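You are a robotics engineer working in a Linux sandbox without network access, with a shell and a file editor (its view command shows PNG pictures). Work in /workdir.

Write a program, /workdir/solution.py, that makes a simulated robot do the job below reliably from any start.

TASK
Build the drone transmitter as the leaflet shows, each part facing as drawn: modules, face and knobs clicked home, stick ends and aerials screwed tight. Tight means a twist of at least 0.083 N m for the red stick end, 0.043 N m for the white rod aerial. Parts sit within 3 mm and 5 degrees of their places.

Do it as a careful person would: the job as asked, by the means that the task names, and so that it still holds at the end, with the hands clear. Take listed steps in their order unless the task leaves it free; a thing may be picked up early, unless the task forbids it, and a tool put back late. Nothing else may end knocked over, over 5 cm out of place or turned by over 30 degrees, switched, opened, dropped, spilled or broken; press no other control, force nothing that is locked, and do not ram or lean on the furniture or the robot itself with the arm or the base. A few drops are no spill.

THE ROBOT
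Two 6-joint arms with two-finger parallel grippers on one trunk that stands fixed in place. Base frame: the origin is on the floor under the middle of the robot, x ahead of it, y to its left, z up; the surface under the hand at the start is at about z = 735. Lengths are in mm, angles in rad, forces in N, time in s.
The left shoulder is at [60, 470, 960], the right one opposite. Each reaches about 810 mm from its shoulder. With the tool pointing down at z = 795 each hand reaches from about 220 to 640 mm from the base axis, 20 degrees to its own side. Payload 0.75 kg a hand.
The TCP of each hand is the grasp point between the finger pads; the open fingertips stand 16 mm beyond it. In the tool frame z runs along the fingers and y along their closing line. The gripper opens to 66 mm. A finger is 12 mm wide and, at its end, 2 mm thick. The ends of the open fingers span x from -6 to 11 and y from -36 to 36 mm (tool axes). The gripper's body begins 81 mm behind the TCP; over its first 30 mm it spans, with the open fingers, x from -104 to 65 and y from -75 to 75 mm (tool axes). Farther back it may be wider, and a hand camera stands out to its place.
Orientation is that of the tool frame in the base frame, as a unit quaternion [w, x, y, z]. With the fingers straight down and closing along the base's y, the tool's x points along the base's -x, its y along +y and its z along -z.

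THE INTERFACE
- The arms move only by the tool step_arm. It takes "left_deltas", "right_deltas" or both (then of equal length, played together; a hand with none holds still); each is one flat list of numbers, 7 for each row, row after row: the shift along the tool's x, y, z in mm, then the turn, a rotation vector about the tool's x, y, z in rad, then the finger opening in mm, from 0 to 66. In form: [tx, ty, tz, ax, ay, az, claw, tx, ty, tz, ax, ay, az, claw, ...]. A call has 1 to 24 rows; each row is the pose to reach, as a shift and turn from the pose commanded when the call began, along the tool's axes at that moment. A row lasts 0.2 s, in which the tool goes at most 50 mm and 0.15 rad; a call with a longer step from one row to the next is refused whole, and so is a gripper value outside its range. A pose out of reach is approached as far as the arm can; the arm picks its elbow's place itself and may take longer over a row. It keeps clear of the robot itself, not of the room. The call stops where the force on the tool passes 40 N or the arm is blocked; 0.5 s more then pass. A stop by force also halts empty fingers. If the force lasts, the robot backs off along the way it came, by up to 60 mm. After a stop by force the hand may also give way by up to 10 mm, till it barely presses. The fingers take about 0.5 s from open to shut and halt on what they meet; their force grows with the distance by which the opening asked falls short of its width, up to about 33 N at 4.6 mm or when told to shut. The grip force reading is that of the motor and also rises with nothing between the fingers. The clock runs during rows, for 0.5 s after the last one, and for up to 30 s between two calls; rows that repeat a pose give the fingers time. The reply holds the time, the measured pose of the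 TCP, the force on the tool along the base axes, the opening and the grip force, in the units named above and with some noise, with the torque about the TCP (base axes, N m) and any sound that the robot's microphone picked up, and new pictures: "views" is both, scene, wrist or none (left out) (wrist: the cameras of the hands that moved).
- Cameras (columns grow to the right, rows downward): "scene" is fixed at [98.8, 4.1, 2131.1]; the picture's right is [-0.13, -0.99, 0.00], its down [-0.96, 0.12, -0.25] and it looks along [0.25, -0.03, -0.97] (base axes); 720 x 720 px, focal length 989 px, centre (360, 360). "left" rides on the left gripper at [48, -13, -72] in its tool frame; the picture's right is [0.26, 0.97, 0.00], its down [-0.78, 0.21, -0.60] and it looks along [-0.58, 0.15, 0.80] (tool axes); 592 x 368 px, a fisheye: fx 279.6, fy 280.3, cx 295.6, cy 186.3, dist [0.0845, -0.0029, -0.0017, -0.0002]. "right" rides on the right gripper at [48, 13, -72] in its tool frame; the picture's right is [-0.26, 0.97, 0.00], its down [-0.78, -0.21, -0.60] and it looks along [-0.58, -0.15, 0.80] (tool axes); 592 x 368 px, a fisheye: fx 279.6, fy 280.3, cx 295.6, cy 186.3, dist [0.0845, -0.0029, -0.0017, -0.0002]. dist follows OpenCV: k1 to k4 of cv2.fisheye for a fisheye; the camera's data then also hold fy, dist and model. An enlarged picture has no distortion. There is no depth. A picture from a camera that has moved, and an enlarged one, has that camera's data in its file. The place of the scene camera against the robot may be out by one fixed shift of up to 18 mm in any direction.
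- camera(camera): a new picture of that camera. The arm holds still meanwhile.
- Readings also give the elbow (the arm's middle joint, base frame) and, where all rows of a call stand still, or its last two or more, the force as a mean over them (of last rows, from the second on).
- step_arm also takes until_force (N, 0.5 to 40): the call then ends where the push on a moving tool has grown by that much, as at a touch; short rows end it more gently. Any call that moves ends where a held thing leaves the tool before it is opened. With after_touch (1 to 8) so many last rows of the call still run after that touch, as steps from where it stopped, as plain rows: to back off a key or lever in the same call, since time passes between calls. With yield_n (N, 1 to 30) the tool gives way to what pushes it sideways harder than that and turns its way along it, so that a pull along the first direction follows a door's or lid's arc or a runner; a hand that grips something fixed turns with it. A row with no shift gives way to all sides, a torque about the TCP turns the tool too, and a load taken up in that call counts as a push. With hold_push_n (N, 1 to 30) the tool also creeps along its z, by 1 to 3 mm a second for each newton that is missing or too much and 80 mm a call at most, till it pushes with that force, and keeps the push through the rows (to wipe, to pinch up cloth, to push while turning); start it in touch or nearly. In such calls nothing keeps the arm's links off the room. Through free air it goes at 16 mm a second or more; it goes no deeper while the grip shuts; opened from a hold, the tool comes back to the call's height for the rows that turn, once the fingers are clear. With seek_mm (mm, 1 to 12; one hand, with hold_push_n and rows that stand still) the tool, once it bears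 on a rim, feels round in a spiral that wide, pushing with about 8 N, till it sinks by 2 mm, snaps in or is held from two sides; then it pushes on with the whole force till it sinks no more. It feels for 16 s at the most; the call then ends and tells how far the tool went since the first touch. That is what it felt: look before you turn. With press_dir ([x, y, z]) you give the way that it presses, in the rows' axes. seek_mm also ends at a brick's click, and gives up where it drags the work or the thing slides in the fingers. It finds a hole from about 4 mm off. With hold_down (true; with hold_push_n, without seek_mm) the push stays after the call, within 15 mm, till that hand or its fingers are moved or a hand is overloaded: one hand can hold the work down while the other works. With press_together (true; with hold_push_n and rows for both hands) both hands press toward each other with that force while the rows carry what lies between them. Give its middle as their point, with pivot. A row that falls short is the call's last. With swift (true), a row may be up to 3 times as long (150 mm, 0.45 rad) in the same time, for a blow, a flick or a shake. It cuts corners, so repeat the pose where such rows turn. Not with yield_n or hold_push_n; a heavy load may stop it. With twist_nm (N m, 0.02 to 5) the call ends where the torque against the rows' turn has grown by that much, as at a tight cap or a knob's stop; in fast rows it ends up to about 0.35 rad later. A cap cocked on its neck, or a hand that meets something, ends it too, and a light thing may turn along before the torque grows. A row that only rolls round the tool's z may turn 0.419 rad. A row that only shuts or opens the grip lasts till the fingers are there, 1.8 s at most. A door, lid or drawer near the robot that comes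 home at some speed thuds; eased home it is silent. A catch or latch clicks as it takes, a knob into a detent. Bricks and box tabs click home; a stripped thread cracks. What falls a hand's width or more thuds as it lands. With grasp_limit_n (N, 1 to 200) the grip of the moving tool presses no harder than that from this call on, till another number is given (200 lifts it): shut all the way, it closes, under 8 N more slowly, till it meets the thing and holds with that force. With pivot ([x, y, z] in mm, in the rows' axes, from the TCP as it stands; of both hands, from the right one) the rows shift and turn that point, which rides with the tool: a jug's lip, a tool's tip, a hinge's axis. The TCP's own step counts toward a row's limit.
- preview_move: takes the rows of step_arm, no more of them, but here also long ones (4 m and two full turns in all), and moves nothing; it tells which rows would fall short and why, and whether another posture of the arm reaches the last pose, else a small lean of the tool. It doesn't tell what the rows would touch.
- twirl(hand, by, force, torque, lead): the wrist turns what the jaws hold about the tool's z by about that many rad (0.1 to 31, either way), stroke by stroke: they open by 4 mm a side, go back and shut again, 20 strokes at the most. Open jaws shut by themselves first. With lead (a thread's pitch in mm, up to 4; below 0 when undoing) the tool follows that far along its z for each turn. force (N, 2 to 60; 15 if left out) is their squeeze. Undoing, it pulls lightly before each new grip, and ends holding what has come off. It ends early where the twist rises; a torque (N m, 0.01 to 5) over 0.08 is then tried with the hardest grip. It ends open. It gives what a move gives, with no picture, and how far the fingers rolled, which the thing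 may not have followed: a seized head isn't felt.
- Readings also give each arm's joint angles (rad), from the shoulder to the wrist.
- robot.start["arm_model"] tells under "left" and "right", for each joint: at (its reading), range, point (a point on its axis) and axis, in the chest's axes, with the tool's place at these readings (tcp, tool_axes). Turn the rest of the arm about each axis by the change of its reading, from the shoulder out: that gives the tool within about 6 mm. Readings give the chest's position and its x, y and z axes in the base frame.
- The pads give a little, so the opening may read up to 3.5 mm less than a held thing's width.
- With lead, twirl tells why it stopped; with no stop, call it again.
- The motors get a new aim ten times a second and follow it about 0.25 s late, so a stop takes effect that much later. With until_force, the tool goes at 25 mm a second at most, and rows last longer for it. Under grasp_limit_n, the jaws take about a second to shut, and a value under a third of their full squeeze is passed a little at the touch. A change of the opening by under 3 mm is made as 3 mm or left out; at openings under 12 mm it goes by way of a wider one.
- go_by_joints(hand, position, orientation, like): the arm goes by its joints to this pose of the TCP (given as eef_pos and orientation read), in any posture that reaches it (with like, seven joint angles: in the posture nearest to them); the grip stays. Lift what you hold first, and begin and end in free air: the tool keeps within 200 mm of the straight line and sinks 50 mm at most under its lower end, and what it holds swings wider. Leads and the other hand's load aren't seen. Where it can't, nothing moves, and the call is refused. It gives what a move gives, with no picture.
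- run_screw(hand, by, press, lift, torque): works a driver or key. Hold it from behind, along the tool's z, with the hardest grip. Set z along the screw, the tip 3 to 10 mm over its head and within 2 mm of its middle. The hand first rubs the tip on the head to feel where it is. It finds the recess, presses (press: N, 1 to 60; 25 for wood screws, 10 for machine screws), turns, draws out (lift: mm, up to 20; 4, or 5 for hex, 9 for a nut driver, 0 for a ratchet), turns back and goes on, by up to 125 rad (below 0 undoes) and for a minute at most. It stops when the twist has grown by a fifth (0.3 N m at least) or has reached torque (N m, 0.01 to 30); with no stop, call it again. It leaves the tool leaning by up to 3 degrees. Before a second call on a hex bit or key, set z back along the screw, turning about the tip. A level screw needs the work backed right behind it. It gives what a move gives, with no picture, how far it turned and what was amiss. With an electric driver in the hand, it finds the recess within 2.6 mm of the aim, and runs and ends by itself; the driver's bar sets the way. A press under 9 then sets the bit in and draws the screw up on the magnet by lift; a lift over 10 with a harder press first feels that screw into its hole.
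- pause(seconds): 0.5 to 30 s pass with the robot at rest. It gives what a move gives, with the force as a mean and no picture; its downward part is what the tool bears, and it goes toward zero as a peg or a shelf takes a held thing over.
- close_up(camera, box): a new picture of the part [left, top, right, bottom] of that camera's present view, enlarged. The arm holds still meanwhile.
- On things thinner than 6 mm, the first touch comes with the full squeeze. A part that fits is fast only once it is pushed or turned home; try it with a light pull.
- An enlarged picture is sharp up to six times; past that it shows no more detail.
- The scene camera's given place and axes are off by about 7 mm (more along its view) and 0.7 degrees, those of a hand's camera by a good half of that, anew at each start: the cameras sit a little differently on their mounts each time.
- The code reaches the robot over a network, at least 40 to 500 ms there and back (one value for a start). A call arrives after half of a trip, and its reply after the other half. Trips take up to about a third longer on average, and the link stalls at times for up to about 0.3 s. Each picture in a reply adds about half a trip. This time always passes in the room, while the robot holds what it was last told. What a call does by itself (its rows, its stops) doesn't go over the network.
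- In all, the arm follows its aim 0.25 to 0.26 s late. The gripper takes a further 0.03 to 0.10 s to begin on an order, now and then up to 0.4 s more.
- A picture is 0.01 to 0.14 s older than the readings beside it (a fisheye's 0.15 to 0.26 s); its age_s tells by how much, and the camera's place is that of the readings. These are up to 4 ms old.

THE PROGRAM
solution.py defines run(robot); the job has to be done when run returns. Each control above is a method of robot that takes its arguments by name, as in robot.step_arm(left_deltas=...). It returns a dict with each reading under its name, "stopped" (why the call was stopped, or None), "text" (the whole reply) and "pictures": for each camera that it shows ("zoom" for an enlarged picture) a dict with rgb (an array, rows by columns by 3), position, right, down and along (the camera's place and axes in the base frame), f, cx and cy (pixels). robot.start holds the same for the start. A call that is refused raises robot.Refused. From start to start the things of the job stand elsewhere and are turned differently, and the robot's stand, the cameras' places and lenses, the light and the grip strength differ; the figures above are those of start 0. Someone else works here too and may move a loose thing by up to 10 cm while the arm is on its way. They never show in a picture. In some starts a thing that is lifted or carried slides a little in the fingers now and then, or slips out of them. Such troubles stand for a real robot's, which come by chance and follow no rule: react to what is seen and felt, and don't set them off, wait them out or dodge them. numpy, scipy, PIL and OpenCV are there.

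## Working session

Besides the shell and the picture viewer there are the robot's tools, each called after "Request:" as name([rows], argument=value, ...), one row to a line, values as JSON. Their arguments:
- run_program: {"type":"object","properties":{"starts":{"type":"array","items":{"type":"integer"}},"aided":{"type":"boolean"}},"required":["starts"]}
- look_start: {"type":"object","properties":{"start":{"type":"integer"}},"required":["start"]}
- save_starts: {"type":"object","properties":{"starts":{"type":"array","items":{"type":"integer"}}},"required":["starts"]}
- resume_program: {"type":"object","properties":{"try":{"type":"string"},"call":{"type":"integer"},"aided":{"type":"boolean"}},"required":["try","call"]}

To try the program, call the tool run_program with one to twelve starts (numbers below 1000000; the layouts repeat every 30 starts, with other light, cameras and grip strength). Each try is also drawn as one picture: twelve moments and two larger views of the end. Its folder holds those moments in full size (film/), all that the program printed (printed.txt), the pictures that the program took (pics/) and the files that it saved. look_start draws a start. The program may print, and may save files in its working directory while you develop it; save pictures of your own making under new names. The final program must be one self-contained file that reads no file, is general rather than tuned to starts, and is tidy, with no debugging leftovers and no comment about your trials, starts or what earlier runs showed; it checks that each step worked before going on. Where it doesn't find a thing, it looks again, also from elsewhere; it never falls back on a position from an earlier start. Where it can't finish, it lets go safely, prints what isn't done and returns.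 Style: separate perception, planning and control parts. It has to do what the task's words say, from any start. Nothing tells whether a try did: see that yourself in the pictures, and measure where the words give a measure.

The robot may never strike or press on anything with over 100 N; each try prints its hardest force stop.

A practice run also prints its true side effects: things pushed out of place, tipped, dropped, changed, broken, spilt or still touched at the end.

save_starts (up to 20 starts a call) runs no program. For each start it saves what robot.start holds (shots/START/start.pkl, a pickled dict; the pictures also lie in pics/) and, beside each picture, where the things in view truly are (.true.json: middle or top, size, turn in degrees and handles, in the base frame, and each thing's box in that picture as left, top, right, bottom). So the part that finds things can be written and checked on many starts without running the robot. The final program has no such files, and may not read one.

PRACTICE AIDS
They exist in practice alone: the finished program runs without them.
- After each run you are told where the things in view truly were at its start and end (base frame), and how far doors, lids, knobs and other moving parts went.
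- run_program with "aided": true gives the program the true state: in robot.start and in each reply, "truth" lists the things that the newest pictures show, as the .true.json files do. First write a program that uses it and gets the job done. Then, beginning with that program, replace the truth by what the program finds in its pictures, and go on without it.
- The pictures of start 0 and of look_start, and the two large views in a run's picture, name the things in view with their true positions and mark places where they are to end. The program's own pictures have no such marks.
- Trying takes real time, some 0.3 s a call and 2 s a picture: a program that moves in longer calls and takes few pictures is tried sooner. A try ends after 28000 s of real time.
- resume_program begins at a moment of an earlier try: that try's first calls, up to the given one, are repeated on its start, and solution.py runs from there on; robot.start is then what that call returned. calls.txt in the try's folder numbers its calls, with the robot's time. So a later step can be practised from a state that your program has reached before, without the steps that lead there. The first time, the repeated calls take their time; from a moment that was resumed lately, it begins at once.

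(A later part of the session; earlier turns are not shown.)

```bash
cd /workdir && cat src/00_head.py src/10_geometry.py src/15_kinematics.py src/20_mesh.py
```

```text
"""Builds the drone transmitter of the leaflet with two soft arms.

Sections: geometry, shapes of the parts, perception, planning, control, the job.
Lengths are in mm, angles in rad. A pose is a 4 x 4 matrix.
"""
import itertools
from contextlib import suppress
from dataclasses import dataclass, replace
from functools import cached_property

import cv2
import numpy as np
from scipy.spatial import ConvexHull
from scipy.spatial.transform import Rotation

cv2.setNumThreads(1)


# =============================================================================
# Geometry
# =============================================================================

DEG = np.pi / 180
EX, EY, EZ = np.eye(3)
TABLE_Z = 735.0


def rot(vector):
    return cv2.Rodrigues(np.asarray(vector, float).reshape(3))[0]


def rotvec(matrix):
    return Rotation.from_matrix(matrix[:3, :3]).as_rotvec()


def pose(position=(0, 0, 0), rotation=None):
    T = np.eye(4)
    T[:3, 3] = position
    if rotation is not None:
        T[:3, :3] = rotation
    return T


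def flat_pose(x, y, z, yaw=0.0):
    return pose((x, y, z), rot(EZ * yaw))


def inverse(T):
    return pose(-T[:3, :3].T @ T[:3, 3], T[:3, :3].T)


def apply(T, points):
    return np.asarray(points, float) @ T[:3, :3].T + T[:3, 3]


def shifted(T, shift):
    """T moved along the axes of the frame that it is given in."""
    return pose(T[:3, 3] + shift, T[:3, :3])


def nudged(T, step):
    """T moved by step[:3] and turned about its own origin by step[3:], in the outer axes."""
    return pose(T[:3, 3] + step[:3], rot(step[3:]) @ T[:3, :3])


def difference(A, B):
    """The step that nudges B onto A."""
    return np.r_[A[:3, 3] - B[:3, 3], rotvec(A[:3, :3] @ B[:3, :3].T)]


def yaw_of(T):
    return np.arctan2(T[1, 0], T[0, 0])


def wrap(angle, period=2 * np.pi):
    return (angle + period / 2) % period - period / 2


def norm(vectors):
    return np.linalg.norm(vectors, axis=-1)


def unit(vectors):
    vectors = np.asarray(vectors, float)
    return vectors / np.maximum(norm(vectors), 1e-12)[..., None]


def heading(angle):
    return np.array([np.cos(angle), np.sin(angle), 0.0])


def turn_between(a, b):
    """The shortest rotation vector that takes the unit vector a to b."""
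    axis = np.cross(a, b)
    return unit(axis) * np.arctan2(norm(axis), a @ b)


def tukey(residual, limit):
    return np.clip(1 - (residual / limit) ** 2, 0, None) ** 2



# =============================================================================
# Kinematics
# =============================================================================

MOVING_JOINTS = [0, 1, 3, 4, 5, 6]


def about(axis, angles):
    """Rotations about one axis (1 for y, 2 for z) by an array of angles."""
    angles = np.asarray(angles, float)
    R = np.zeros(angles.shape + (3, 3))
    i, j = (axis + 1) % 3, (axis + 2) % 3
    R[..., axis, axis] = 1
    R[..., i, i] = R[..., j, j] = np.cos(angles)
    R[..., j, i], R[..., i, j] = np.sin(angles), -np.sin(angles)
    return R


class Chain:
    """Waist, shoulder, elbow and a wrist of three joints, with the measures of the arm's model."""

    def __init__(self, model, chest):
        points = np.array(model["point"]) + chest
        self.shoulder = points[1]
        upper = points[3] - points[1]
        self.upper, self.fore = norm(upper), norm(points[5] - points[3])
        self.hand = norm(np.array(model["tcp"]) + chest - points[5])
        mirror = np.sign(model["axis"][0][2])
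        self.signs = np.array([mirror, 1, 1, mirror, 1, mirror])
        self.crook = np.arctan2(upper @ heading(mirror * model["at"][0]), upper[2]) - model["at"][1]
        self.low, self.high = np.array(model["range"])[MOVING_JOINTS].T

    def links(self, q):
        """The tool's pose, and a point on each joint's axis with its direction."""
        waist = about(2, q[0])
        forearm = waist @ about(1, q[1] + q[2])
        rolled = forearm @ about(2, q[3])
        tool = rolled @ about(1, q[4]) @ about(2, q[5])
        elbow = self.shoulder + self.upper * (waist @ about(1, q[1] + self.crook))[:, 2]
        wrist = elbow + self.fore * forearm[:, 2]
        points = np.array([self.shoulder, self.shoulder, elbow, wrist, wrist, wrist])
        axes = np.array([EZ, waist[:, 1], waist[:, 1], forearm[:, 2], rolled[:, 1], tool[:, 2]])
        return pose(wrist + self.hand * tool[:, 2], tool), points, axes

    def forward(self, q):
        return self.links(q)[0]

    def jacobian(self, q):
        T, points, axes = self.links(q)
        return np.r_[np.cross(axes, T[:3, 3] - points).T, axes.T]

    def load(self, q):
        """The lever of the hand's weight about each joint, in units of the upper arm."""
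        T, points, axes = self.links(q)
        return (np.cross(T[:3, 3] - 120 * T[:3, 2] - points, -EZ) * axes).sum(1) / self.upper

    def refine(self, q, T):
        """The joint angles that best suit both their coarse readings and the tool's pose as read."""
        J = self.jacobian(q)
        weighted = J.T / np.repeat([0.08, 0.0015], 3) ** 2
        return q + np.linalg.solve(weighted @ J + np.eye(6) / 0.0008 ** 2, weighted @ difference(T, self.forward(q)))

    def joints(self, T):
        """Elbow-up joint angles for poses (..., 4, 4); a pose out of reach gets the stretched arm."""
        reach = T[..., :3, 3] - self.hand * T[..., :3, 2] - self.shoulder
        waist = np.arctan2(reach[..., 1], reach[..., 0])
        span = norm(reach)
        bend = np.arccos(np.clip((span ** 2 - self.upper ** 2 - self.fore ** 2) / (2 * self.upper * self.fore), -1, 1))
        lift = np.arctan2(self.fore * np.sin(bend), self.upper + self.fore * np.cos(bend))
        shoulder = np.arccos(reach[..., 2] / span) - lift - self.crook
        elbow = bend + self.crook
        M = np.swapaxes(about(2, waist) @ about(1, shoulder + elbow), -1, -2) @ T[..., :3, :3]
        return np.stack([waist, shoulder, elbow, np.arctan2(M[..., 1, 2], M[..., 0, 2]),
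                         np.arccos(np.clip(M[..., 2, 2], -1, 1)), np.arctan2(M[..., 2, 1], -M[..., 2, 0])], -1)


def carried(step_at, to):
    """The matrix that takes a nudge about one point to the same motion as a nudge about another."""
    M = np.eye(6)
    M[:3, 3:] = np.cross(np.eye(3), to - step_at).T
    return M


class Calibration:
    """Where the tool truly is for the joints as read: a Kalman filter fed by pictures of the mat.

    Its state holds the stand's place on the mat, the joints' offsets, their sag under load, their play,
    a shift of the tool, and a part of the joints' error that fades as the arm moves on.
    """

    STAND, OFFSET, SAG, PLAY, TOOL, DRIFT = (slice(6 * k, 6 * k + 6) for k in range(6))
    SPREAD = np.r_[[20, 20, 4, 0.004, 0.004, 0.03], [0.015, 0.01, 0.02, 0.05, 0.03, 0.05],
                   [0, 0.012, 0.008, 0.004, 0.004, 0], [0.001] * 6, [0.7] * 3, [0.003] * 3, [0.003] * 6]

    def __init__(self, chain, q):
        self.chain, self.q = chain, q
        self.state, self.cov = np.zeros(36), np.diag(self.SPREAD ** 2)
        self.state[self.PLAY] = -0.001
        self.slack = np.zeros(6)  # which side of its play each joint lies on

    def track(self, q):
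        travel = q - self.q
        keep = np.ones(36)
        keep[self.DRIFT] = np.exp(-np.abs(travel) / 0.15 - 0.002)
        self.state *= keep
        self.cov = self.cov * np.outer(keep, keep) + np.diag((1 - keep ** 2) * self.SPREAD ** 2)
        self.slack = np.clip(self.slack + travel / 0.002, -1, 1)
        self.q = q

    def stand(self):
        middle = pose(self.chain.shoulder * (1, 0, 1) + (350, 0, -200))
        return nudged(middle, self.state[self.STAND]) @ inverse(middle), middle[:3, 3]

    def share_stand(self, other):
        """Takes over what the other arm has learnt about the stand."""
        self.state[self.STAND] = other.state[self.STAND]
        self.cov[self.STAND, self.STAND] = other.cov[self.STAND, self.STAND] + np.diag(self.SPREAD[self.STAND] / 10) ** 2

    def error(self, q):
        x = self.state
        return x[self.OFFSET] + x[self.SAG] * self.chain.load(q) + x[self.PLAY] * self.slack + x[self.DRIFT]

    def tool(self, q):
        return self.true_tool(q + self.error(q))

    def true_joints(self, T):
        """The true joint angles for true poses (..., 4, 4) of the tool."""
        return self.chain.joints(inverse(self.stand()[0]) @ T @ inverse(nudged(np.eye(4), self.state[self.TOOL])))

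    def true_tool(self, true_joints):
        return self.stand()[0] @ self.chain.forward(true_joints) @ nudged(np.eye(4), self.state[self.TOOL])

    def joints(self, T):
        """The joint readings at which the tool truly has the pose T."""
        true = self.true_joints(T)
        return true - self.error(true - self.state[self.OFFSET])

    def jacobian(self):
        return np.kron(np.eye(2), self.stand()[0][:3, :3]) @ self.chain.jacobian(self.q + self.error(self.q))

    def slopes(self, point):
        """How the tool is nudged about a point by each number of the state."""
        middle, T, J = self.stand()[1], self.tool(self.q), self.jacobian()
        at_tool = np.c_[carried(middle, T[:3, 3]), J, J * self.chain.load(self.q), J * self.slack,
                        np.kron(np.eye(2), T[:3, :3]), J]
        return carried(T[:3, 3], point) @ at_tool

    def camera(self, mount):
        """The pose of a camera on the tool, and its covariance."""
        T = self.tool(self.q) @ mount
        A = self.slopes(T[:3, 3])
        return T, A @ self.cov @ A.T

    def learn(self, mount, measured, information):
        """Takes in a measured pose of the camera; information may be blind in some directions."""
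        before = self.state.copy()
        for _ in range(3):
            T = self.tool(self.q) @ mount
            A = self.slopes(T[:3, 3])
            gain = self.cov @ A.T @ np.linalg.solve(np.eye(6) + information @ A @ self.cov @ A.T, information)
            self.state = before + gain @ (difference(measured, T) + A @ (self.state - before))
        cov = self.cov - gain @ A @ self.cov
        self.cov = (cov + cov.T) / 2

# =============================================================================
# Shapes
# =============================================================================

# The colour of each material's level faces, under a light that makes the mat look as given.
COLOURS = {
    "mat": (112, 148, 190), "grey": (108, 110, 116), "cream": (234, 232, 215),
    "black": (39, 38, 39), "dark": (85, 86, 90), "red": (208, 91, 89),
    "ruby": (154, 29, 33), "teal": (106, 182, 191), "white": (245, 245, 245),
    "green": (52, 100, 66), "label": (80, 140, 105), "blue": (60, 95, 200),
    "lcd": (128, 145, 112), "orange": (250, 130, 75), "yellow": (250, 215, 65),
    "brass": (187, 149, 69), "steel": (190, 190, 194), "bore": (61, 11, 15),
    "open": (80, 105, 135), "finger": (35, 37, 42),
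}
MATERIAL = {name: index for index, name in enumerate(COLOURS)}
ALBEDO = np.array(list(COLOURS.values()), np.float32)
SHINE = np.array([{"mat": 0, "open": 0, "brass": 2, "steel": 2.5}.get(name, 1) for name in COLOURS])


class Mesh:
    """Flat quads with a material each, and the edges between them."""

    def __init__(self, quads, material, edges, sides, crease):
        self.quads, self.material = quads, material
        self.edges, self.sides, self.crease = edges, sides, crease
        cross = np.cross(quads[:, 2] - quads[:, 0], quads[:, 3] - quads[:, 1])
        self.normals, self.areas = unit(cross), norm(cross) / 2
        corners = quads.reshape(-1, 3)
        self.low, self.high = corners.min(0), corners.max(0)

    def moved(self, T):
        return Mesh(apply(T, self.quads), self.material, apply(T, self.edges), self.sides, self.crease)

    def at(self, x=0.0, y=0.0, z=0.0):
        return self.moved(pose((x, y, z)))

    def surface(self, spacing):
        """Points all over the quads, at most spacing apart."""
        points = []
        for a, b, c, d in self.quads:
            u = np.linspace(0, 1, 2 + int(max(norm(b - a), norm(c - d)) / spacing))[:, None, None]
            v = np.linspace(0, 1, 2 + int(max(norm(d - a), norm(c - b)) / spacing))[None, :, None]
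            points.append(((a + u * (b - a)) * (1 - v) + (d + u * (c - d)) * v).reshape(-1, 3))
        points = np.concatenate(points)
        return points[np.unique(np.round(points / (0.6 * spacing)), axis=0, return_index=True)[1]]


def join(*meshes):
    first = np.cumsum([0] + [len(m.quads) for m in meshes])
    return Mesh(np.concatenate([m.quads for m in meshes]), np.concatenate([m.material for m in meshes]),
                np.concatenate([m.edges for m in meshes]),
                np.concatenate([m.sides + n for m, n in zip(meshes, first)]),
                np.concatenate([m.crease for m in meshes]))


def loft(rings, materials, bottom=None, top=None):
    """A skin through rings of points (anticlockwise, outside first), with optional caps."""
    rings = np.asarray(rings, float)
    count, n = rings.shape[:2]
    i, j = np.arange(n), np.roll(np.arange(n), -1)
    quads = [np.stack([a[i], a[j], b[j], b[i]], 1) for a, b in zip(rings, rings[1:])]
    names = [name for name in materials for _ in i]
    bands = [band * n + i for band in range(count - 1)]
    ends = []
    for name, ring, band in ((bottom, rings[0][::-1], 0), (top, rings[-1], -1)):
        if name is None:
            ends.append(bands[band] if bands else np.zeros(n, int))
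            continue
        ends.append(np.full(n, len(names)))
        k = np.arange(n // 2 - 1)
        quads.append(np.stack([ring[k], ring[k + 1], ring[n - 2 - k], ring[n - 1 - k]], 1))
        names += [name] * len(k)
    faces = [ends[0]] + bands + [ends[1]]
    edges = [np.stack([ring[i], ring[j]], 1) for ring in rings]
    sides = [np.stack(pair, 1) for pair in zip(faces, faces[1:])]
    edges += [np.stack([a[j], b[j]], 1) for a, b in zip(rings, rings[1:])]
    sides += [np.stack([band[i], band[j]], 1) for band in bands]
    mesh = Mesh(np.concatenate(quads), np.array([MATERIAL[name] for name in names]),
                np.concatenate(edges), np.concatenate(sides), None)
    a, b = mesh.sides.T
    mesh.crease = ((a == b) | (mesh.material[a] != mesh.material[b])
                   | ((mesh.normals[a] * mesh.normals[b]).sum(1) < np.cos(35 * DEG)))
    return mesh


def outline(half_x, half_y, radius, z, steps):
    """A rectangle with corners rounded in so many steps; sharp with none."""
    points = []
    for quarter, (sx, sy) in enumerate(((1, 1), (-1, 1), (-1, -1), (1, -1))):
        if steps == 0:
            points.append((sx * half_x, sy * half_y, z))
            continue
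        for angle in (quarter + np.linspace(0, 1, steps + 1)) * np.pi / 2:
            points.append((sx * (half_x - radius) + radius * np.cos(angle),
                           sy * (half_y - radius) + radius * np.sin(angle), z))
    return points


def bands_of(profile, material):
    """Each step of a profile may name the material that is used from the band before it on."""
    names = []
    for step in profile[1:]:
        material = step[2] if len(step) > 2 else material
        names.append(material)
    return names


def prism(half_x, half_y, profile, material, radius=0.0, steps=0, bottom=None, top=None):
    """A (rounded) rectangle swept along a profile of (outward offset, z)."""
    rings = [outline(half_x + o, half_y + o, max(radius + o, 0.2), z, steps) for o, z, *_ in profile]
    return loft(rings, bands_of(profile, material), bottom, top)


def lathe(profile, material, bottom=None, top=None, facets=24):
    """A round body from a profile of (radius, z)."""
    angles = np.arange(facets) * 2 * np.pi / facets
    rings = [np.c_[r * np.cos(angles), r * np.sin(angles), np.full(facets, z)] for r, z, *_ in profile]
    return loft(rings, bands_of(profile, material), bottom, top)


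def box(half_x, half_y, z0, z1, material, radius=0.0, steps=0):
    return prism(half_x, half_y, [(0, z0), (0, z1)], material, radius, steps, material, material)


def patch(half_x, half_y, z, material):
    return prism(half_x, half_y, [(0, z + 0.03)], material, top=material)


def disc(radius, z, material, facets=24):
    return lathe([(radius, z + 0.03)], material, top=material, facets=facets)


def pair(mesh, x, y):
    return join(mesh.at(-x, y), mesh.at(x, y))
```

```bash
cd /workdir && cat src/25_parts.py src/27_kinds.py src/30_view.py src/35_grid.py
```

```text
def pocket(half_x, half_y, floor, rim, wall, chamfer, material):
    profile = [(wall, floor), (wall, rim), (chamfer, rim), (0, rim - chamfer), (0, floor)]
    return prism(half_x, half_y, profile, material)


def base_mesh():
    floor = 6.0
    pin = lathe([(1.6, floor), (1.6, 16.4), (0.8, 20)], "grey", top="grey", facets=10)
    return join(
        prism(85, 70, [(0, 0), (0, 19.8), (-3, 19.8), (-3, floor)], "grey", 22, 5, "grey", "grey"),
        pair(pocket(22.35, 20.35, floor, 13.9, 3.2, 1.5, "grey"), 52, 8),
        pair(pocket(9.35, 7.35, floor, 13.9, 3.2, 1.5, "grey"), 56, 51),
        pocket(29.35, 15.35, floor, 13.9, 3.2, 1.5, "grey").at(0, -47),
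        patch(5.5, 14.1, floor, "red").at(23, -47),
        pair(lathe([(11.5, floor), (11.5, 13.6), (9.5, 13.6), (8.3, 11), (8.3, floor)], "grey"), 56, -43),
        pair(pin, 18.5, 47), pair(pin, 18.5, -19),
        pair(box(11, 10, 0, 18.8, "grey", 3.2, 3), 40, 81),
        pair(lathe([(2.8, 18.8), (2.8, 25.9), (1.3, 27.8)], "brass", top="brass", facets=16), 40, 81),
        pair(box(6.1, 1.6, floor, 25.6, "grey"), 32, 65.3),
        pair(box(6.5, 1.6, floor, 25.6, "grey"), 39.6, -65.3),
        pair(box(1.7, 6, floor, 25.6, "grey"), 80.5, -24))


def face_mesh():
    top = 19.0
    bezel = [(21.4, top), (21.4, top + 0.05), (18.9, top + 0.05), (18.9, top + 0.03)]
    return join(
        box(85, 70, 0, top, "cream", 22, 5),
        pair(lathe(bezel, "dark", top="open", facets=32), 52, 8),
        pair(disc(4.4, top, "open", 16), 56, 51),
        patch(16.7, 10.6, top, "open").at(0, -4),
        box(7.8, 11.8, top, 32.7, "dark", 2.8, 2).at(0, 25),
        pair(lathe([(2.95, top), (2.95, 24.9), (1.3, 26.9)], "steel", top="steel", facets=16), 27, 52),
        *[patch(0.7, 6, top, "dark").at(4 * k, -53) for k in range(-4, 5)])


def battery_mesh():
    return join(box(29, 14.95, 0, 23.5, "teal", 3, 3), box(5.3, 15, 0, 23.6, "red", 3, 3).at(23.75),
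                patch(20.1, 10.2, 23.6, "white").at(-4.9))


def board_mesh():
    under, top = 8.4, 9.9
    foot = join(lathe([(3.6, 0), (3.6, under)], "brass", bottom="brass", facets=12),
                lathe([(3.6, top + 0.03), (1.7, top + 0.03)], "brass", top="bore", facets=12))
    return join(
        box(22.85, 38, under, top, "green", 1.9, 2), pair(foot, 18.5, 33), pair(foot, 18.5, -33),
        pocket(12.2, 7.2, top, 15.9, 2.8, 1.2, "blue").at(0, -18),
        pocket(9.15, 6.15, top, 15.9, 2.8, 1.2, "white").at(0, 19))


def display_mesh():
    under, top = 6.2, 18.6
    return join(box(12, 6.5, 0, under, "black"), box(18.9, 12.85, under, top, "blue"),
                patch(16.6, 7.6, top, "lcd").at(0, 3.4), patch(16.6, 2.9, top, "white").at(0, -8.5))


def radio_mesh():
    under, top = 6.3, 16.8
    return join(box(9, 5.7, 0, under, "black"), box(14.85, 9.85, under, top, "steel"),
                lathe([(2.6, top), (2.6, 17.7)], "brass", top="brass", facets=16))


def motor_mesh():
    return join(lathe([(8, 0), (8, 18.9), (7, 20.1)], "steel", "steel", "steel"),
                lathe([(5.5, 20.6), (5.5, 26)], "brass", "brass", "brass"))


def toggle_mesh():
    body = [(0, 0), (0, 25), (0, 28.8, "steel"), (-0.7, 29.5)]
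    lever = [(3.2, 29.5), (3.2, 35.8), (1.25, 36.9), (2.15, 49.9), (1.2, 52.3)]
    return join(prism(9, 7, body, "orange", bottom="orange", top="steel"), lathe(lever, "steel", top="steel", facets=16))


def stick_mesh():
    top = 28.6
    screw = disc(1.55, top, "steel", 10)
    label = patch(11, 6.1, 0, "label").moved(pose((0, -19.75, 16.6), rot(EX * np.pi / 2)))
    gimbal = [(18, top), (18, 31.9), (16.5, 33.5), (13.3, 33.5), (10.3, 36.1, "black"), (4, 38)]
    return join(
        box(21.75, 19.75, 0, top, "black", 1.2, 2),
        label, label.moved(flat_pose(0, 0, 0, np.pi)),
        pair(screw, 18, 16), pair(screw, 18, -16),
        lathe(gimbal, "steel", top="black", facets=32),
        lathe([(3.8, 38), (3.8, 43.5)], "steel", top="steel", facets=12),
        lathe([(1.95, 43.5), (1.95, 51.2), (0.4, 53.7)], "steel", top="steel", facets=12))


def knob_mesh():
    return join(lathe([(8.7, 0), (8.7, 15.2)], "black", "black", "dark"), disc(6.25, 15.2, "yellow"),
                disc(3.5, 0, "bore", 12).moved(pose(rotation=rot(EX * np.pi))))


def cap_mesh():
    profile = [(3.3, 0), (6.15, 0), (6.15, 11.8), (5.85, 12.1), (6.15, 12.4), (6.15, 18)]
    return lathe(profile, "ruby", "bore", "ruby")


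def aerial_mesh():
    profile = [(6.95, 0), (6.95, 13.2), (6.95, 60, "white"), (5.6, 91), (3, 95.3)]
    return lathe(profile, "brass", "brass", "white")


def holder_mesh():
    return prism(44.5, 19.5, [(0, 0), (0, 10)], "grey", 4, 3, "grey", "white")


def finger_mesh(side):
    """One finger in the tool's frame, with the gripper shut."""
    sections = [(-84, -17, 23, 8, 27.5), (-64, -19, 25, 8, 27.5), (-54, -26.1, 26.2, 7, 28.2),
                (-44, -23, 23, 6, 25.2), (-35, -19.5, 18.4, 5, 24.4), (FINGERTIP, -1.7, 8.2, 0.05, 1.8)]
    rings = []
    for z, x0, x1, inner, outer in sections:
        y0, y1 = sorted((side * inner, side * outer))
        rings.append([(x1, y1, z), (x0, y1, z), (x0, y0, z), (x1, y0, z)])
    return loft(rings, ["finger"] * 5, "finger", "finger")


FINGERTIP = 16.0
PINCH = np.array([2.5, 0, FINGERTIP - 4])  # the middle of a grip, in the tool's frame
FULL_GAP = 66.0
FINGERS = {side: finger_mesh(side) for side in (-1, 1)}


def fingers_mesh(gap):
    return join(*[mesh.at(y=side * gap / 2) for side, mesh in FINGERS.items()])


@dataclass(eq=False)
class Kind:
    """A kind of part: its shape, the ways to hold it, and how it goes into the transmitter."""
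    name: str
    mesh: Mesh
    period: float  # the turn about z after which it looks the same; 0 if it is round
    grips: list = ()  # (spot between the fingers, closing direction or None for any level one, width, cost)
    seats: list = ()  # its poses in the base's frame
    gates: tuple = (7.9,)  # how far above its seat it meets the things that guide it
    clicks: bool = False
    twist: float = 0.0  # the least twist (N m) with which it is screwed tight
    thread: float = 0.0  # how far it turns on its way down
    squeeze: float = 200.0  # the grip (N) with which it is tightened; the fingers slip before it comes to harm
    shallow: tuple = ()  # the widths of the grips with so little hold that the fingertips first have to touch down
    lies: bool = False  # it is found on its side
    favour: float = 1.0  # its weight against kinds that look much like it

    @cached_property
    def middle(self):
        return (self.mesh.low + self.mesh.high) / 2

    @cached_property
    def radius(self):
        return norm(self.mesh.quads.reshape(-1, 3)[:, :2]).max()

    @cached_property
    def size(self):
        return norm(self.hull - self.middle).max()

    @cached_property
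    def hull(self):
        corners = self.mesh.quads.reshape(-1, 3)
        return corners[ConvexHull(corners).vertices]

    @cached_property
    def skin(self):
        return self.mesh.surface(max(6.0, self.radius / 6))

    @cached_property
    def turns(self):
        """The turns about z that leave it looking the same."""
        return np.array([flat_pose(0, 0, 0, yaw) for yaw in np.arange(0, 2 * np.pi - 1e-6, self.period or 15 * DEG)])

    @cached_property
    def rests(self):
        """The ways it can lie, as rotations with the yaw after which they repeat; the usual one first."""
        sides = [(rot(EY * np.pi / 2) @ rot(EZ * turn), 2 * np.pi)
                 for turn in np.arange(0, max(self.period, 1) - 0.1, np.pi / 2)]
        upright, over = [(np.eye(3), self.period)], [(rot(EX * np.pi), self.period)]
        if self.radius > 45:
            return upright
        return sides + upright + over if self.lies else upright + sides + over

    def resting(self, middle, rotation):
        """Its pose on the table with its middle over a point."""
        return pose((*(middle - rotation @ self.middle)[:2], TABLE_Z - (self.hull @ rotation[2]).min()), rotation)

    @cached_property
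    def holds(self):
        """All poses of the tool in the part's frame that grip it, with the widths and costs of these grips."""
        tools, widths, costs = [], [], []
        for spot, closing, width, cost in self.grips:
            ways = [heading(k * 15 * DEG) for k in range(24)] if closing is None else [closing, -closing]
            for way, lean in itertools.product(ways, np.r_[-180:180:10, -135:180:90] * DEG):
                along = EX if way[2] else -EZ
                R = rot(way * lean) @ np.c_[np.cross(way, along), way, along]
                pinch = PINCH * (0, 1, 1) if self.twist and lean == 0 else PINCH  # it is to be on the wrist's axis
                tools.append(pose(spot - R @ pinch, R))
                widths.append(width)
                costs.append(cost)
        return np.array(tools), np.array(widths), np.array(costs)


THREAD_LEAD = 0.7 / (2 * np.pi)  # mm for each rad
ROUGH = 2.5  # the cost of a grip that is only good for moving a thing about


def box_grips(z, size_x, size_y, cost=0.0):
    return [((0, 0, z), EY, size_y, cost), ((0, 0, z), EX, size_x, cost + (0.3 if size_x < 50 else 1.5))]


def both_sides(x, y, z):
    return [pose((-x, y, z)), pose((x, y, z))]


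BASE = Kind("base", base_mesh(), 2 * np.pi, [((0, 68.5, 14), EY, 3, 0.5), ((0, -68.5, 19), EY, 3, 2.0)]
            + [((side * 83.5, y, 14), EX, 3, 0.5) for side in (-1, 1) for y in (-41, 41)]
            + [((side * 40, 83, 11), EX, 22, 0.0) for side in (-1, 1)])
BATTERY = Kind("battery", battery_mesh(), 2 * np.pi, box_grips(19, 58, 30) + box_grips(9, 58, 30, ROUGH)
               + [((0, y, 12), EZ, 23.5, ROUGH) for y in (-7, 7)], [pose((0, -47, 6))])
BOARD = Kind("board", board_mesh(), 2 * np.pi,
             [((0, 0, 9), EX, 45.7, 0.0), ((0, -18, 15.5), EY, 20, 1.5), ((0, 19, 15.5), EY, 18, 1.5)],
             [pose((0, 14, 6))], (14,), shallow=(20, 18))
RADIO = Kind("radio module", radio_mesh(), np.pi, box_grips(13, 29.7, 19.7), [pose((0, 33, 15.9))], (6,), clicks=True)
DISPLAY = Kind("display module", display_mesh(), 2 * np.pi, box_grips(14, 37.8, 25.7), [pose((0, -4, 15.9))], (6,),
               clicks=True)
MOTOR = Kind("motor", motor_mesh(), 0, [((0, 0, 16), None, 16, 0.0)], both_sides(56, -43, 6))
TOGGLE = Kind("toggle switch", toggle_mesh(), np.pi, box_grips(21, 18, 14) + [((0, 0, 33), None, 6.4, ROUGH)],
              both_sides(56, 51, 6))
STICK = Kind("stick unit", stick_mesh(), np.pi, box_grips(22, 43.5, 39.5) + [((0, 0, 51), None, 4, ROUGH)],
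             both_sides(52, 8, 6))
FACE = Kind("face", face_mesh(), 2 * np.pi, [((0, 25, 26), EY, 23.6, 0.0), ((0, 25, 26), EX, 15.6, 1.0)],
            [pose((0, 0, 20))], (23, 6.5), clicks=True)
KNOB = Kind("knob", knob_mesh(), 0, [((0, 0, 9), None, 17.4, 0.0)], both_sides(27, 52, 39), (8,), clicks=True)
CAP = Kind("stick end", cap_mesh(), 0, [((0, 0, 8), None, 12.3, 0.0), ((0, 0, 9), EZ, 18, ROUGH)],
           both_sides(52, 8, 50.6), (9.1,), twist=0.083, thread=8 * np.pi, lies=True)
AERIAL = Kind("aerial", aerial_mesh(), 0, [((0, 0, 48), None, 13.9, 0.0)], both_sides(40, 81, 20), (7.8,),
              twist=0.043, thread=12 * np.pi, squeeze=24.0)
HOLDER = Kind("aerial holder", holder_mesh(), np.pi)
HOLDER_SEATS = both_sides(22.5, 0, 10)
LOADED_HOLDERS = [HOLDER] + [Kind(f"holder with {count} aerials", join(HOLDER.mesh, *map(AERIAL.mesh.moved, HOLDER_SEATS[:count])),
                                  2 * np.pi / count, favour=1.15 ** count) for count in (1, 2)]
LEAFLET_ORDER = [BATTERY, BOARD, RADIO, DISPLAY, MOTOR, TOGGLE, STICK, FACE, KNOB, CAP, AERIAL]
KINDS = [BASE, HOLDER] + LEAFLET_ORDER  # DEV


@dataclass(eq=False)
class Thing:
    kind: Kind
    T: np.ndarray

    @property
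    def mesh(self):
        return self.kind.mesh.moved(self.T)

    @property
    def middle(self):
        return apply(self.T, self.kind.middle)

    @property
    def upright(self):
        return self.T[2, 2] > 0.95

    @property
    def slope(self):
        """The rotation vector that would lay it flat on the side that is most nearly down."""
        up = self.T[2, :3]
        side = np.abs(up) == np.abs(up).max() if self.kind.period or abs(up[2]) > 0.7 else (1, 1, 0)
        return turn_between(self.T[:3, :3] @ unit(up * side), EZ)

    @property
    def askew(self):
        return norm(self.slope) > 0.12

    @property
    def bottom(self):
        return apply(self.T, self.kind.hull)[:, 2].min()

    @property
    def on_table(self):
        return self.bottom < TABLE_Z + 4

# =============================================================================
# Perception: pictures, and the camera's true place from the grid of the mat
# =============================================================================

GRID_PITCH = 50.0
CHANNELS = np.array([[1 / 3, 1 / 3, 1 / 3], [1, 0, -1], [0, 1, -1]])


class View:
    """An undistorted picture. T is the camera's pose, first as read, then as located."""

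    def __init__(self, picture, usual_mat=(4.9, -0.65, -0.3)):
        self.rgb = picture["rgb"]
        self.f = float(picture["f"])
        self.centre = np.array([picture["cx"], picture["cy"]], float) - 0.5
        u, _, vt = np.linalg.svd(np.array([picture["right"], picture["down"], picture["along"]], float).T)
        self.read = pose(picture["position"], u @ vt)
        self.T, self.usual_mat = self.read, np.array(usual_mat)
        self.size = np.array(self.rgb.shape[1::-1])
        self.hand = None  # mesh of the fingers, in the camera's frame
        self.mat_map = np.ones((1, 1), bool)  # where on the table the mat lies
        self.tone = np.log(cv2.GaussianBlur(self.rgb.astype(np.float32), (0, 0), 0.8) + 25)

    @cached_property
    def colour(self):
        """Each pixel's brightness, redness and greenness against blue, on a log scale."""
        smooth = np.log(cv2.GaussianBlur(self.rgb.astype(np.float32), (0, 0), 1.3) + 8)
        return cv2.transform(smooth, CHANNELS)

    @cached_property
    def mat_colour(self):
        bright, red, green = self.colour[::4, ::4].reshape(-1, 3).T
        likely = (red < -0.3) & (red > -1.1) & (green < -0.08) & (green > -0.5) & (bright > np.log(55))
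        if likely.mean() < 0.25:
            return self.usual_mat
        return np.array([np.median(channel[likely]) for channel in (bright, red, green)])

    @cached_property
    def mat(self):
        bright, red, green = cv2.split(self.colour - self.mat_colour.astype(np.float32))
        return (np.abs(red) < 0.22) & (np.abs(green - 0.45 * red) < 0.08) & (bright > -0.8)

    def local(self, points):
        return (np.asarray(points, float) - self.T[:3, 3]) @ self.T[:3, :3]

    def pixels(self, local):
        return self.f * local[..., :2] / np.maximum(local[..., 2:], 1.0) + self.centre

    def project(self, points):
        return self.pixels(self.local(points))

    def rays(self, pixels):
        return np.c_[(pixels - self.centre) / self.f, np.ones(len(pixels))]

    def on_plane(self, pixels, z=TABLE_Z):
        rays = self.rays(pixels) @ self.T[:3, :3].T
        return self.T[:3, 3] + rays * ((z - self.T[2, 3]) / np.minimum(rays[:, 2], -1e-3))[:, None]

    def inside(self, pixels, margin=0):
        return ((pixels >= margin) & (pixels <= self.size - 1 - margin)).all(-1)


def sample(image, pixels):
    """Bilinear values of an image at pixels of shape (n, m, 2)."""
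    return cv2.remap(image, pixels.astype(np.float32), None, cv2.INTER_LINEAR, borderMode=cv2.BORDER_REPLICATE)


def cast(quads, rays):
    """Depth and index of the first quad (camera frame) that each ray meets; inf and -1 for none."""
    depth, index = np.full(len(rays), np.inf), np.full(len(rays), -1)
    normals = np.cross(quads[:, 2] - quads[:, 0], quads[:, 3] - quads[:, 1])
    offsets = (normals * quads[:, 0]).sum(1)
    if len(rays) == 0:
        return depth, index
    flat = quads[..., :2] / np.maximum(quads[..., 2:], 1e-3)
    low, high = flat.min(1), flat.max(1)
    facing = (offsets < 0) & (quads[..., 2].max(1) > 0)
    order = np.argsort(rays[:, 1])
    for part in np.array_split(order, 1 + len(rays) // 400):
        r = rays[part].astype(np.float32)
        near = np.flatnonzero(facing & (low <= r[:, :2].max(0)).all(1) & (high >= r[:, :2].min(0)).all(1))
        if len(near) == 0:
            continue
        corners = quads[near].transpose(1, 0, 2)
        walls = np.cross(corners, np.roll(corners, -1, 0)).astype(np.float32)
        hit = r @ walls[0].T <= 0
        for wall in walls[1:]:
            hit &= r @ wall.T <= 0
        i, j = np.nonzero(hit)
        i, j = part[i], near[j]
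        along = offsets[j] / np.minimum((normals[j] * rays[i]).sum(1), -1e-9)
        far_first = np.argsort(-along)
        depth[i[far_first]], index[i[far_first]] = along[far_first], j[far_first]
    return depth, index



def ridge_points(image, valid):
    """Points on thin bright lines that run about down an image: column, row and slope."""
    smooth = cv2.GaussianBlur(image, (0, 0), 1.3, sigmaY=5)
    ridge, twist = -cv2.Sobel(smooth, -1, 2, 0)[::3], cv2.Sobel(smooth, -1, 1, 1)[::3]
    valid = cv2.erode(valid, np.ones((19, 9), np.uint8))[::3] > 0
    if valid.sum() < 500:
        return np.zeros((3, 0))
    strong = valid & (ridge > 4.2 * np.median(np.abs(ridge[valid])))
    row, column = np.nonzero(strong[:, 1:-1] & (ridge[:, 1:-1] > ridge[:, :-2]) & (ridge[:, 1:-1] >= ridge[:, 2:]))
    before, middle, after = (ridge[row, column + k] for k in range(3))
    turn, power = (cv2.blur(ridge * x * valid, (5, 7))[row, column + 1] for x in (twist, ridge))
    return np.array([column + 1 + 0.5 * (before - after) / (before - 2 * middle + after), 3 * row, turn / power])


def grid_lines(view):
    """Bits of the mat's lines: their rays, the normals of their planes of sight, and the axis that they cross."""
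    height = view.T[2, 3] - TABLE_Z
    corners = view.on_plane(np.array([(0, 0), (0, 1), (1, 0), (1, 1)]) * view.size)[:, :2]
    low = np.maximum(corners.min(0), view.T[:2, 3] - 1.4 * height)
    high = np.minimum(corners.max(0), view.T[:2, 3] + 1.4 * height)
    step = 1.1 * height / view.f
    to_world = np.array([[step, 0, low[0]], [0, step, low[1]], [0, 0, TABLE_Z]])
    to_camera = view.T[:3, :3].T @ (to_world - np.outer(view.T[:3, 3], EZ))
    to_picture = np.array([[view.f, 0, view.centre[0]], [0, view.f, view.centre[1]], EZ]) @ to_camera
    size = tuple(np.clip((high - low) / step, 32, 1100).astype(int).tolist())
    top, valid = (cv2.warpPerspective(image, to_picture, size, flags=cv2.INTER_LINEAR | cv2.WARP_INVERSE_MAP)
                  for image in (np.log(view.rgb[..., :2].sum(2, dtype=np.float32) + 10), view.mat.astype(np.uint8)))
    rays, normals, axes = [], [], []
    for axis, images in enumerate(((top, valid), (top.T.copy(), valid.T.copy()))):
        across, along, slope = ridge_points(*images)
        one, order = np.ones(len(across)), [axis, 1 - axis, 2]
        ray = np.c_[across, along, one][:, order] @ to_camera.T
        rays.append(unit(ray))
        normals.append(unit(np.cross(ray, np.c_[slope, one, 0 * one][:, order] @ to_camera.T)))
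        axes.append(np.full(len(across), axis))
    return np.concatenate(rays), np.concatenate(normals), np.concatenate(axes)


def rough_grid_pose(T, rays, normals, axes):
    """The camera's turn from the lines' directions, then its place from their spacing."""
    R, lines = T[:3, :3], np.eye(3)[1 - axes]
    for limit in (0.25, 0.2, 0.15, 0.1, 0.07, 0.05, 0.05):
        planes = normals @ R.T
        miss, J = (planes * lines).sum(1), np.cross(planes, lines)
        weighted = J.T * tukey(miss, limit)
        R = rot(-np.linalg.solve(weighted @ J + 0.5 * np.eye(3), weighted @ miss + 0.5 * rotvec(R @ T[:3, :3].T))) @ R
    down = rays @ R.T
    spread = -down[np.arange(len(axes)), axes] / down[:, 2]
    heights = T[2, 3] - TABLE_Z + np.arange(-20.0, 21)
    waves = np.exp(2j * np.pi * (T[axes, 3] + np.outer(heights, spread)) / GRID_PITCH) * down[:, 2] ** 2
    phases = np.array([waves[:, axes == axis].sum(1) for axis in (0, 1)])
    best = np.abs(phases).sum(0).argmax()
    return pose((*T[:2, 3] - np.angle(phases[:, best]) * GRID_PITCH / (2 * np.pi), TABLE_Z + heights[best]), R)


def locate_on_grid(view, cov):
    """The camera's pose by the grid and the information on it, or None. cov belongs to view.T."""
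    rough = np.trace(cov[3:, 3:]) > (0.8 * DEG) ** 2
    rays, normals, axes = grid_lines(view)
    if len(axes) < 60:
        return None
    T = rough_grid_pose(view.T, rays, normals, axes) if rough else view.T
    prior, index = np.linalg.inv(cov), np.arange(len(axes))
    for limit in (12, 8, 5, 3, 2, 1.5, 1.2, 1.2):
        down, height = rays @ T[:3, :3].T, T[2, 3] - TABLE_Z
        by_shift = np.eye(3)[axes]
        by_shift[:, 2] = -down[index, axes] / down[:, 2]
        by_ray = by_shift * (-height / down[:, 2:])
        scale = view.f / rays[:, 2] / norm((by_ray @ T[:3, :3])[:, :2])
        miss = wrap(T[axes, 3] + height * by_shift[:, 2], GRID_PITCH) * scale
        J = np.c_[by_shift, np.cross(down, by_ray)] * scale[:, None]
        weights = tukey(miss, limit) / limit ** 2
        information, pull = (J.T * weights) @ J, -(J.T * weights) @ miss
        T = nudged(T, np.linalg.solve(information + prior, pull + prior @ difference(view.T, T)))
    found = np.bincount(axes[weights > 0], minlength=2)
    if found.sum() < max(60, 0.3 * len(axes)) or (rough and found.min() < 100):
        return None
    return T, information
```

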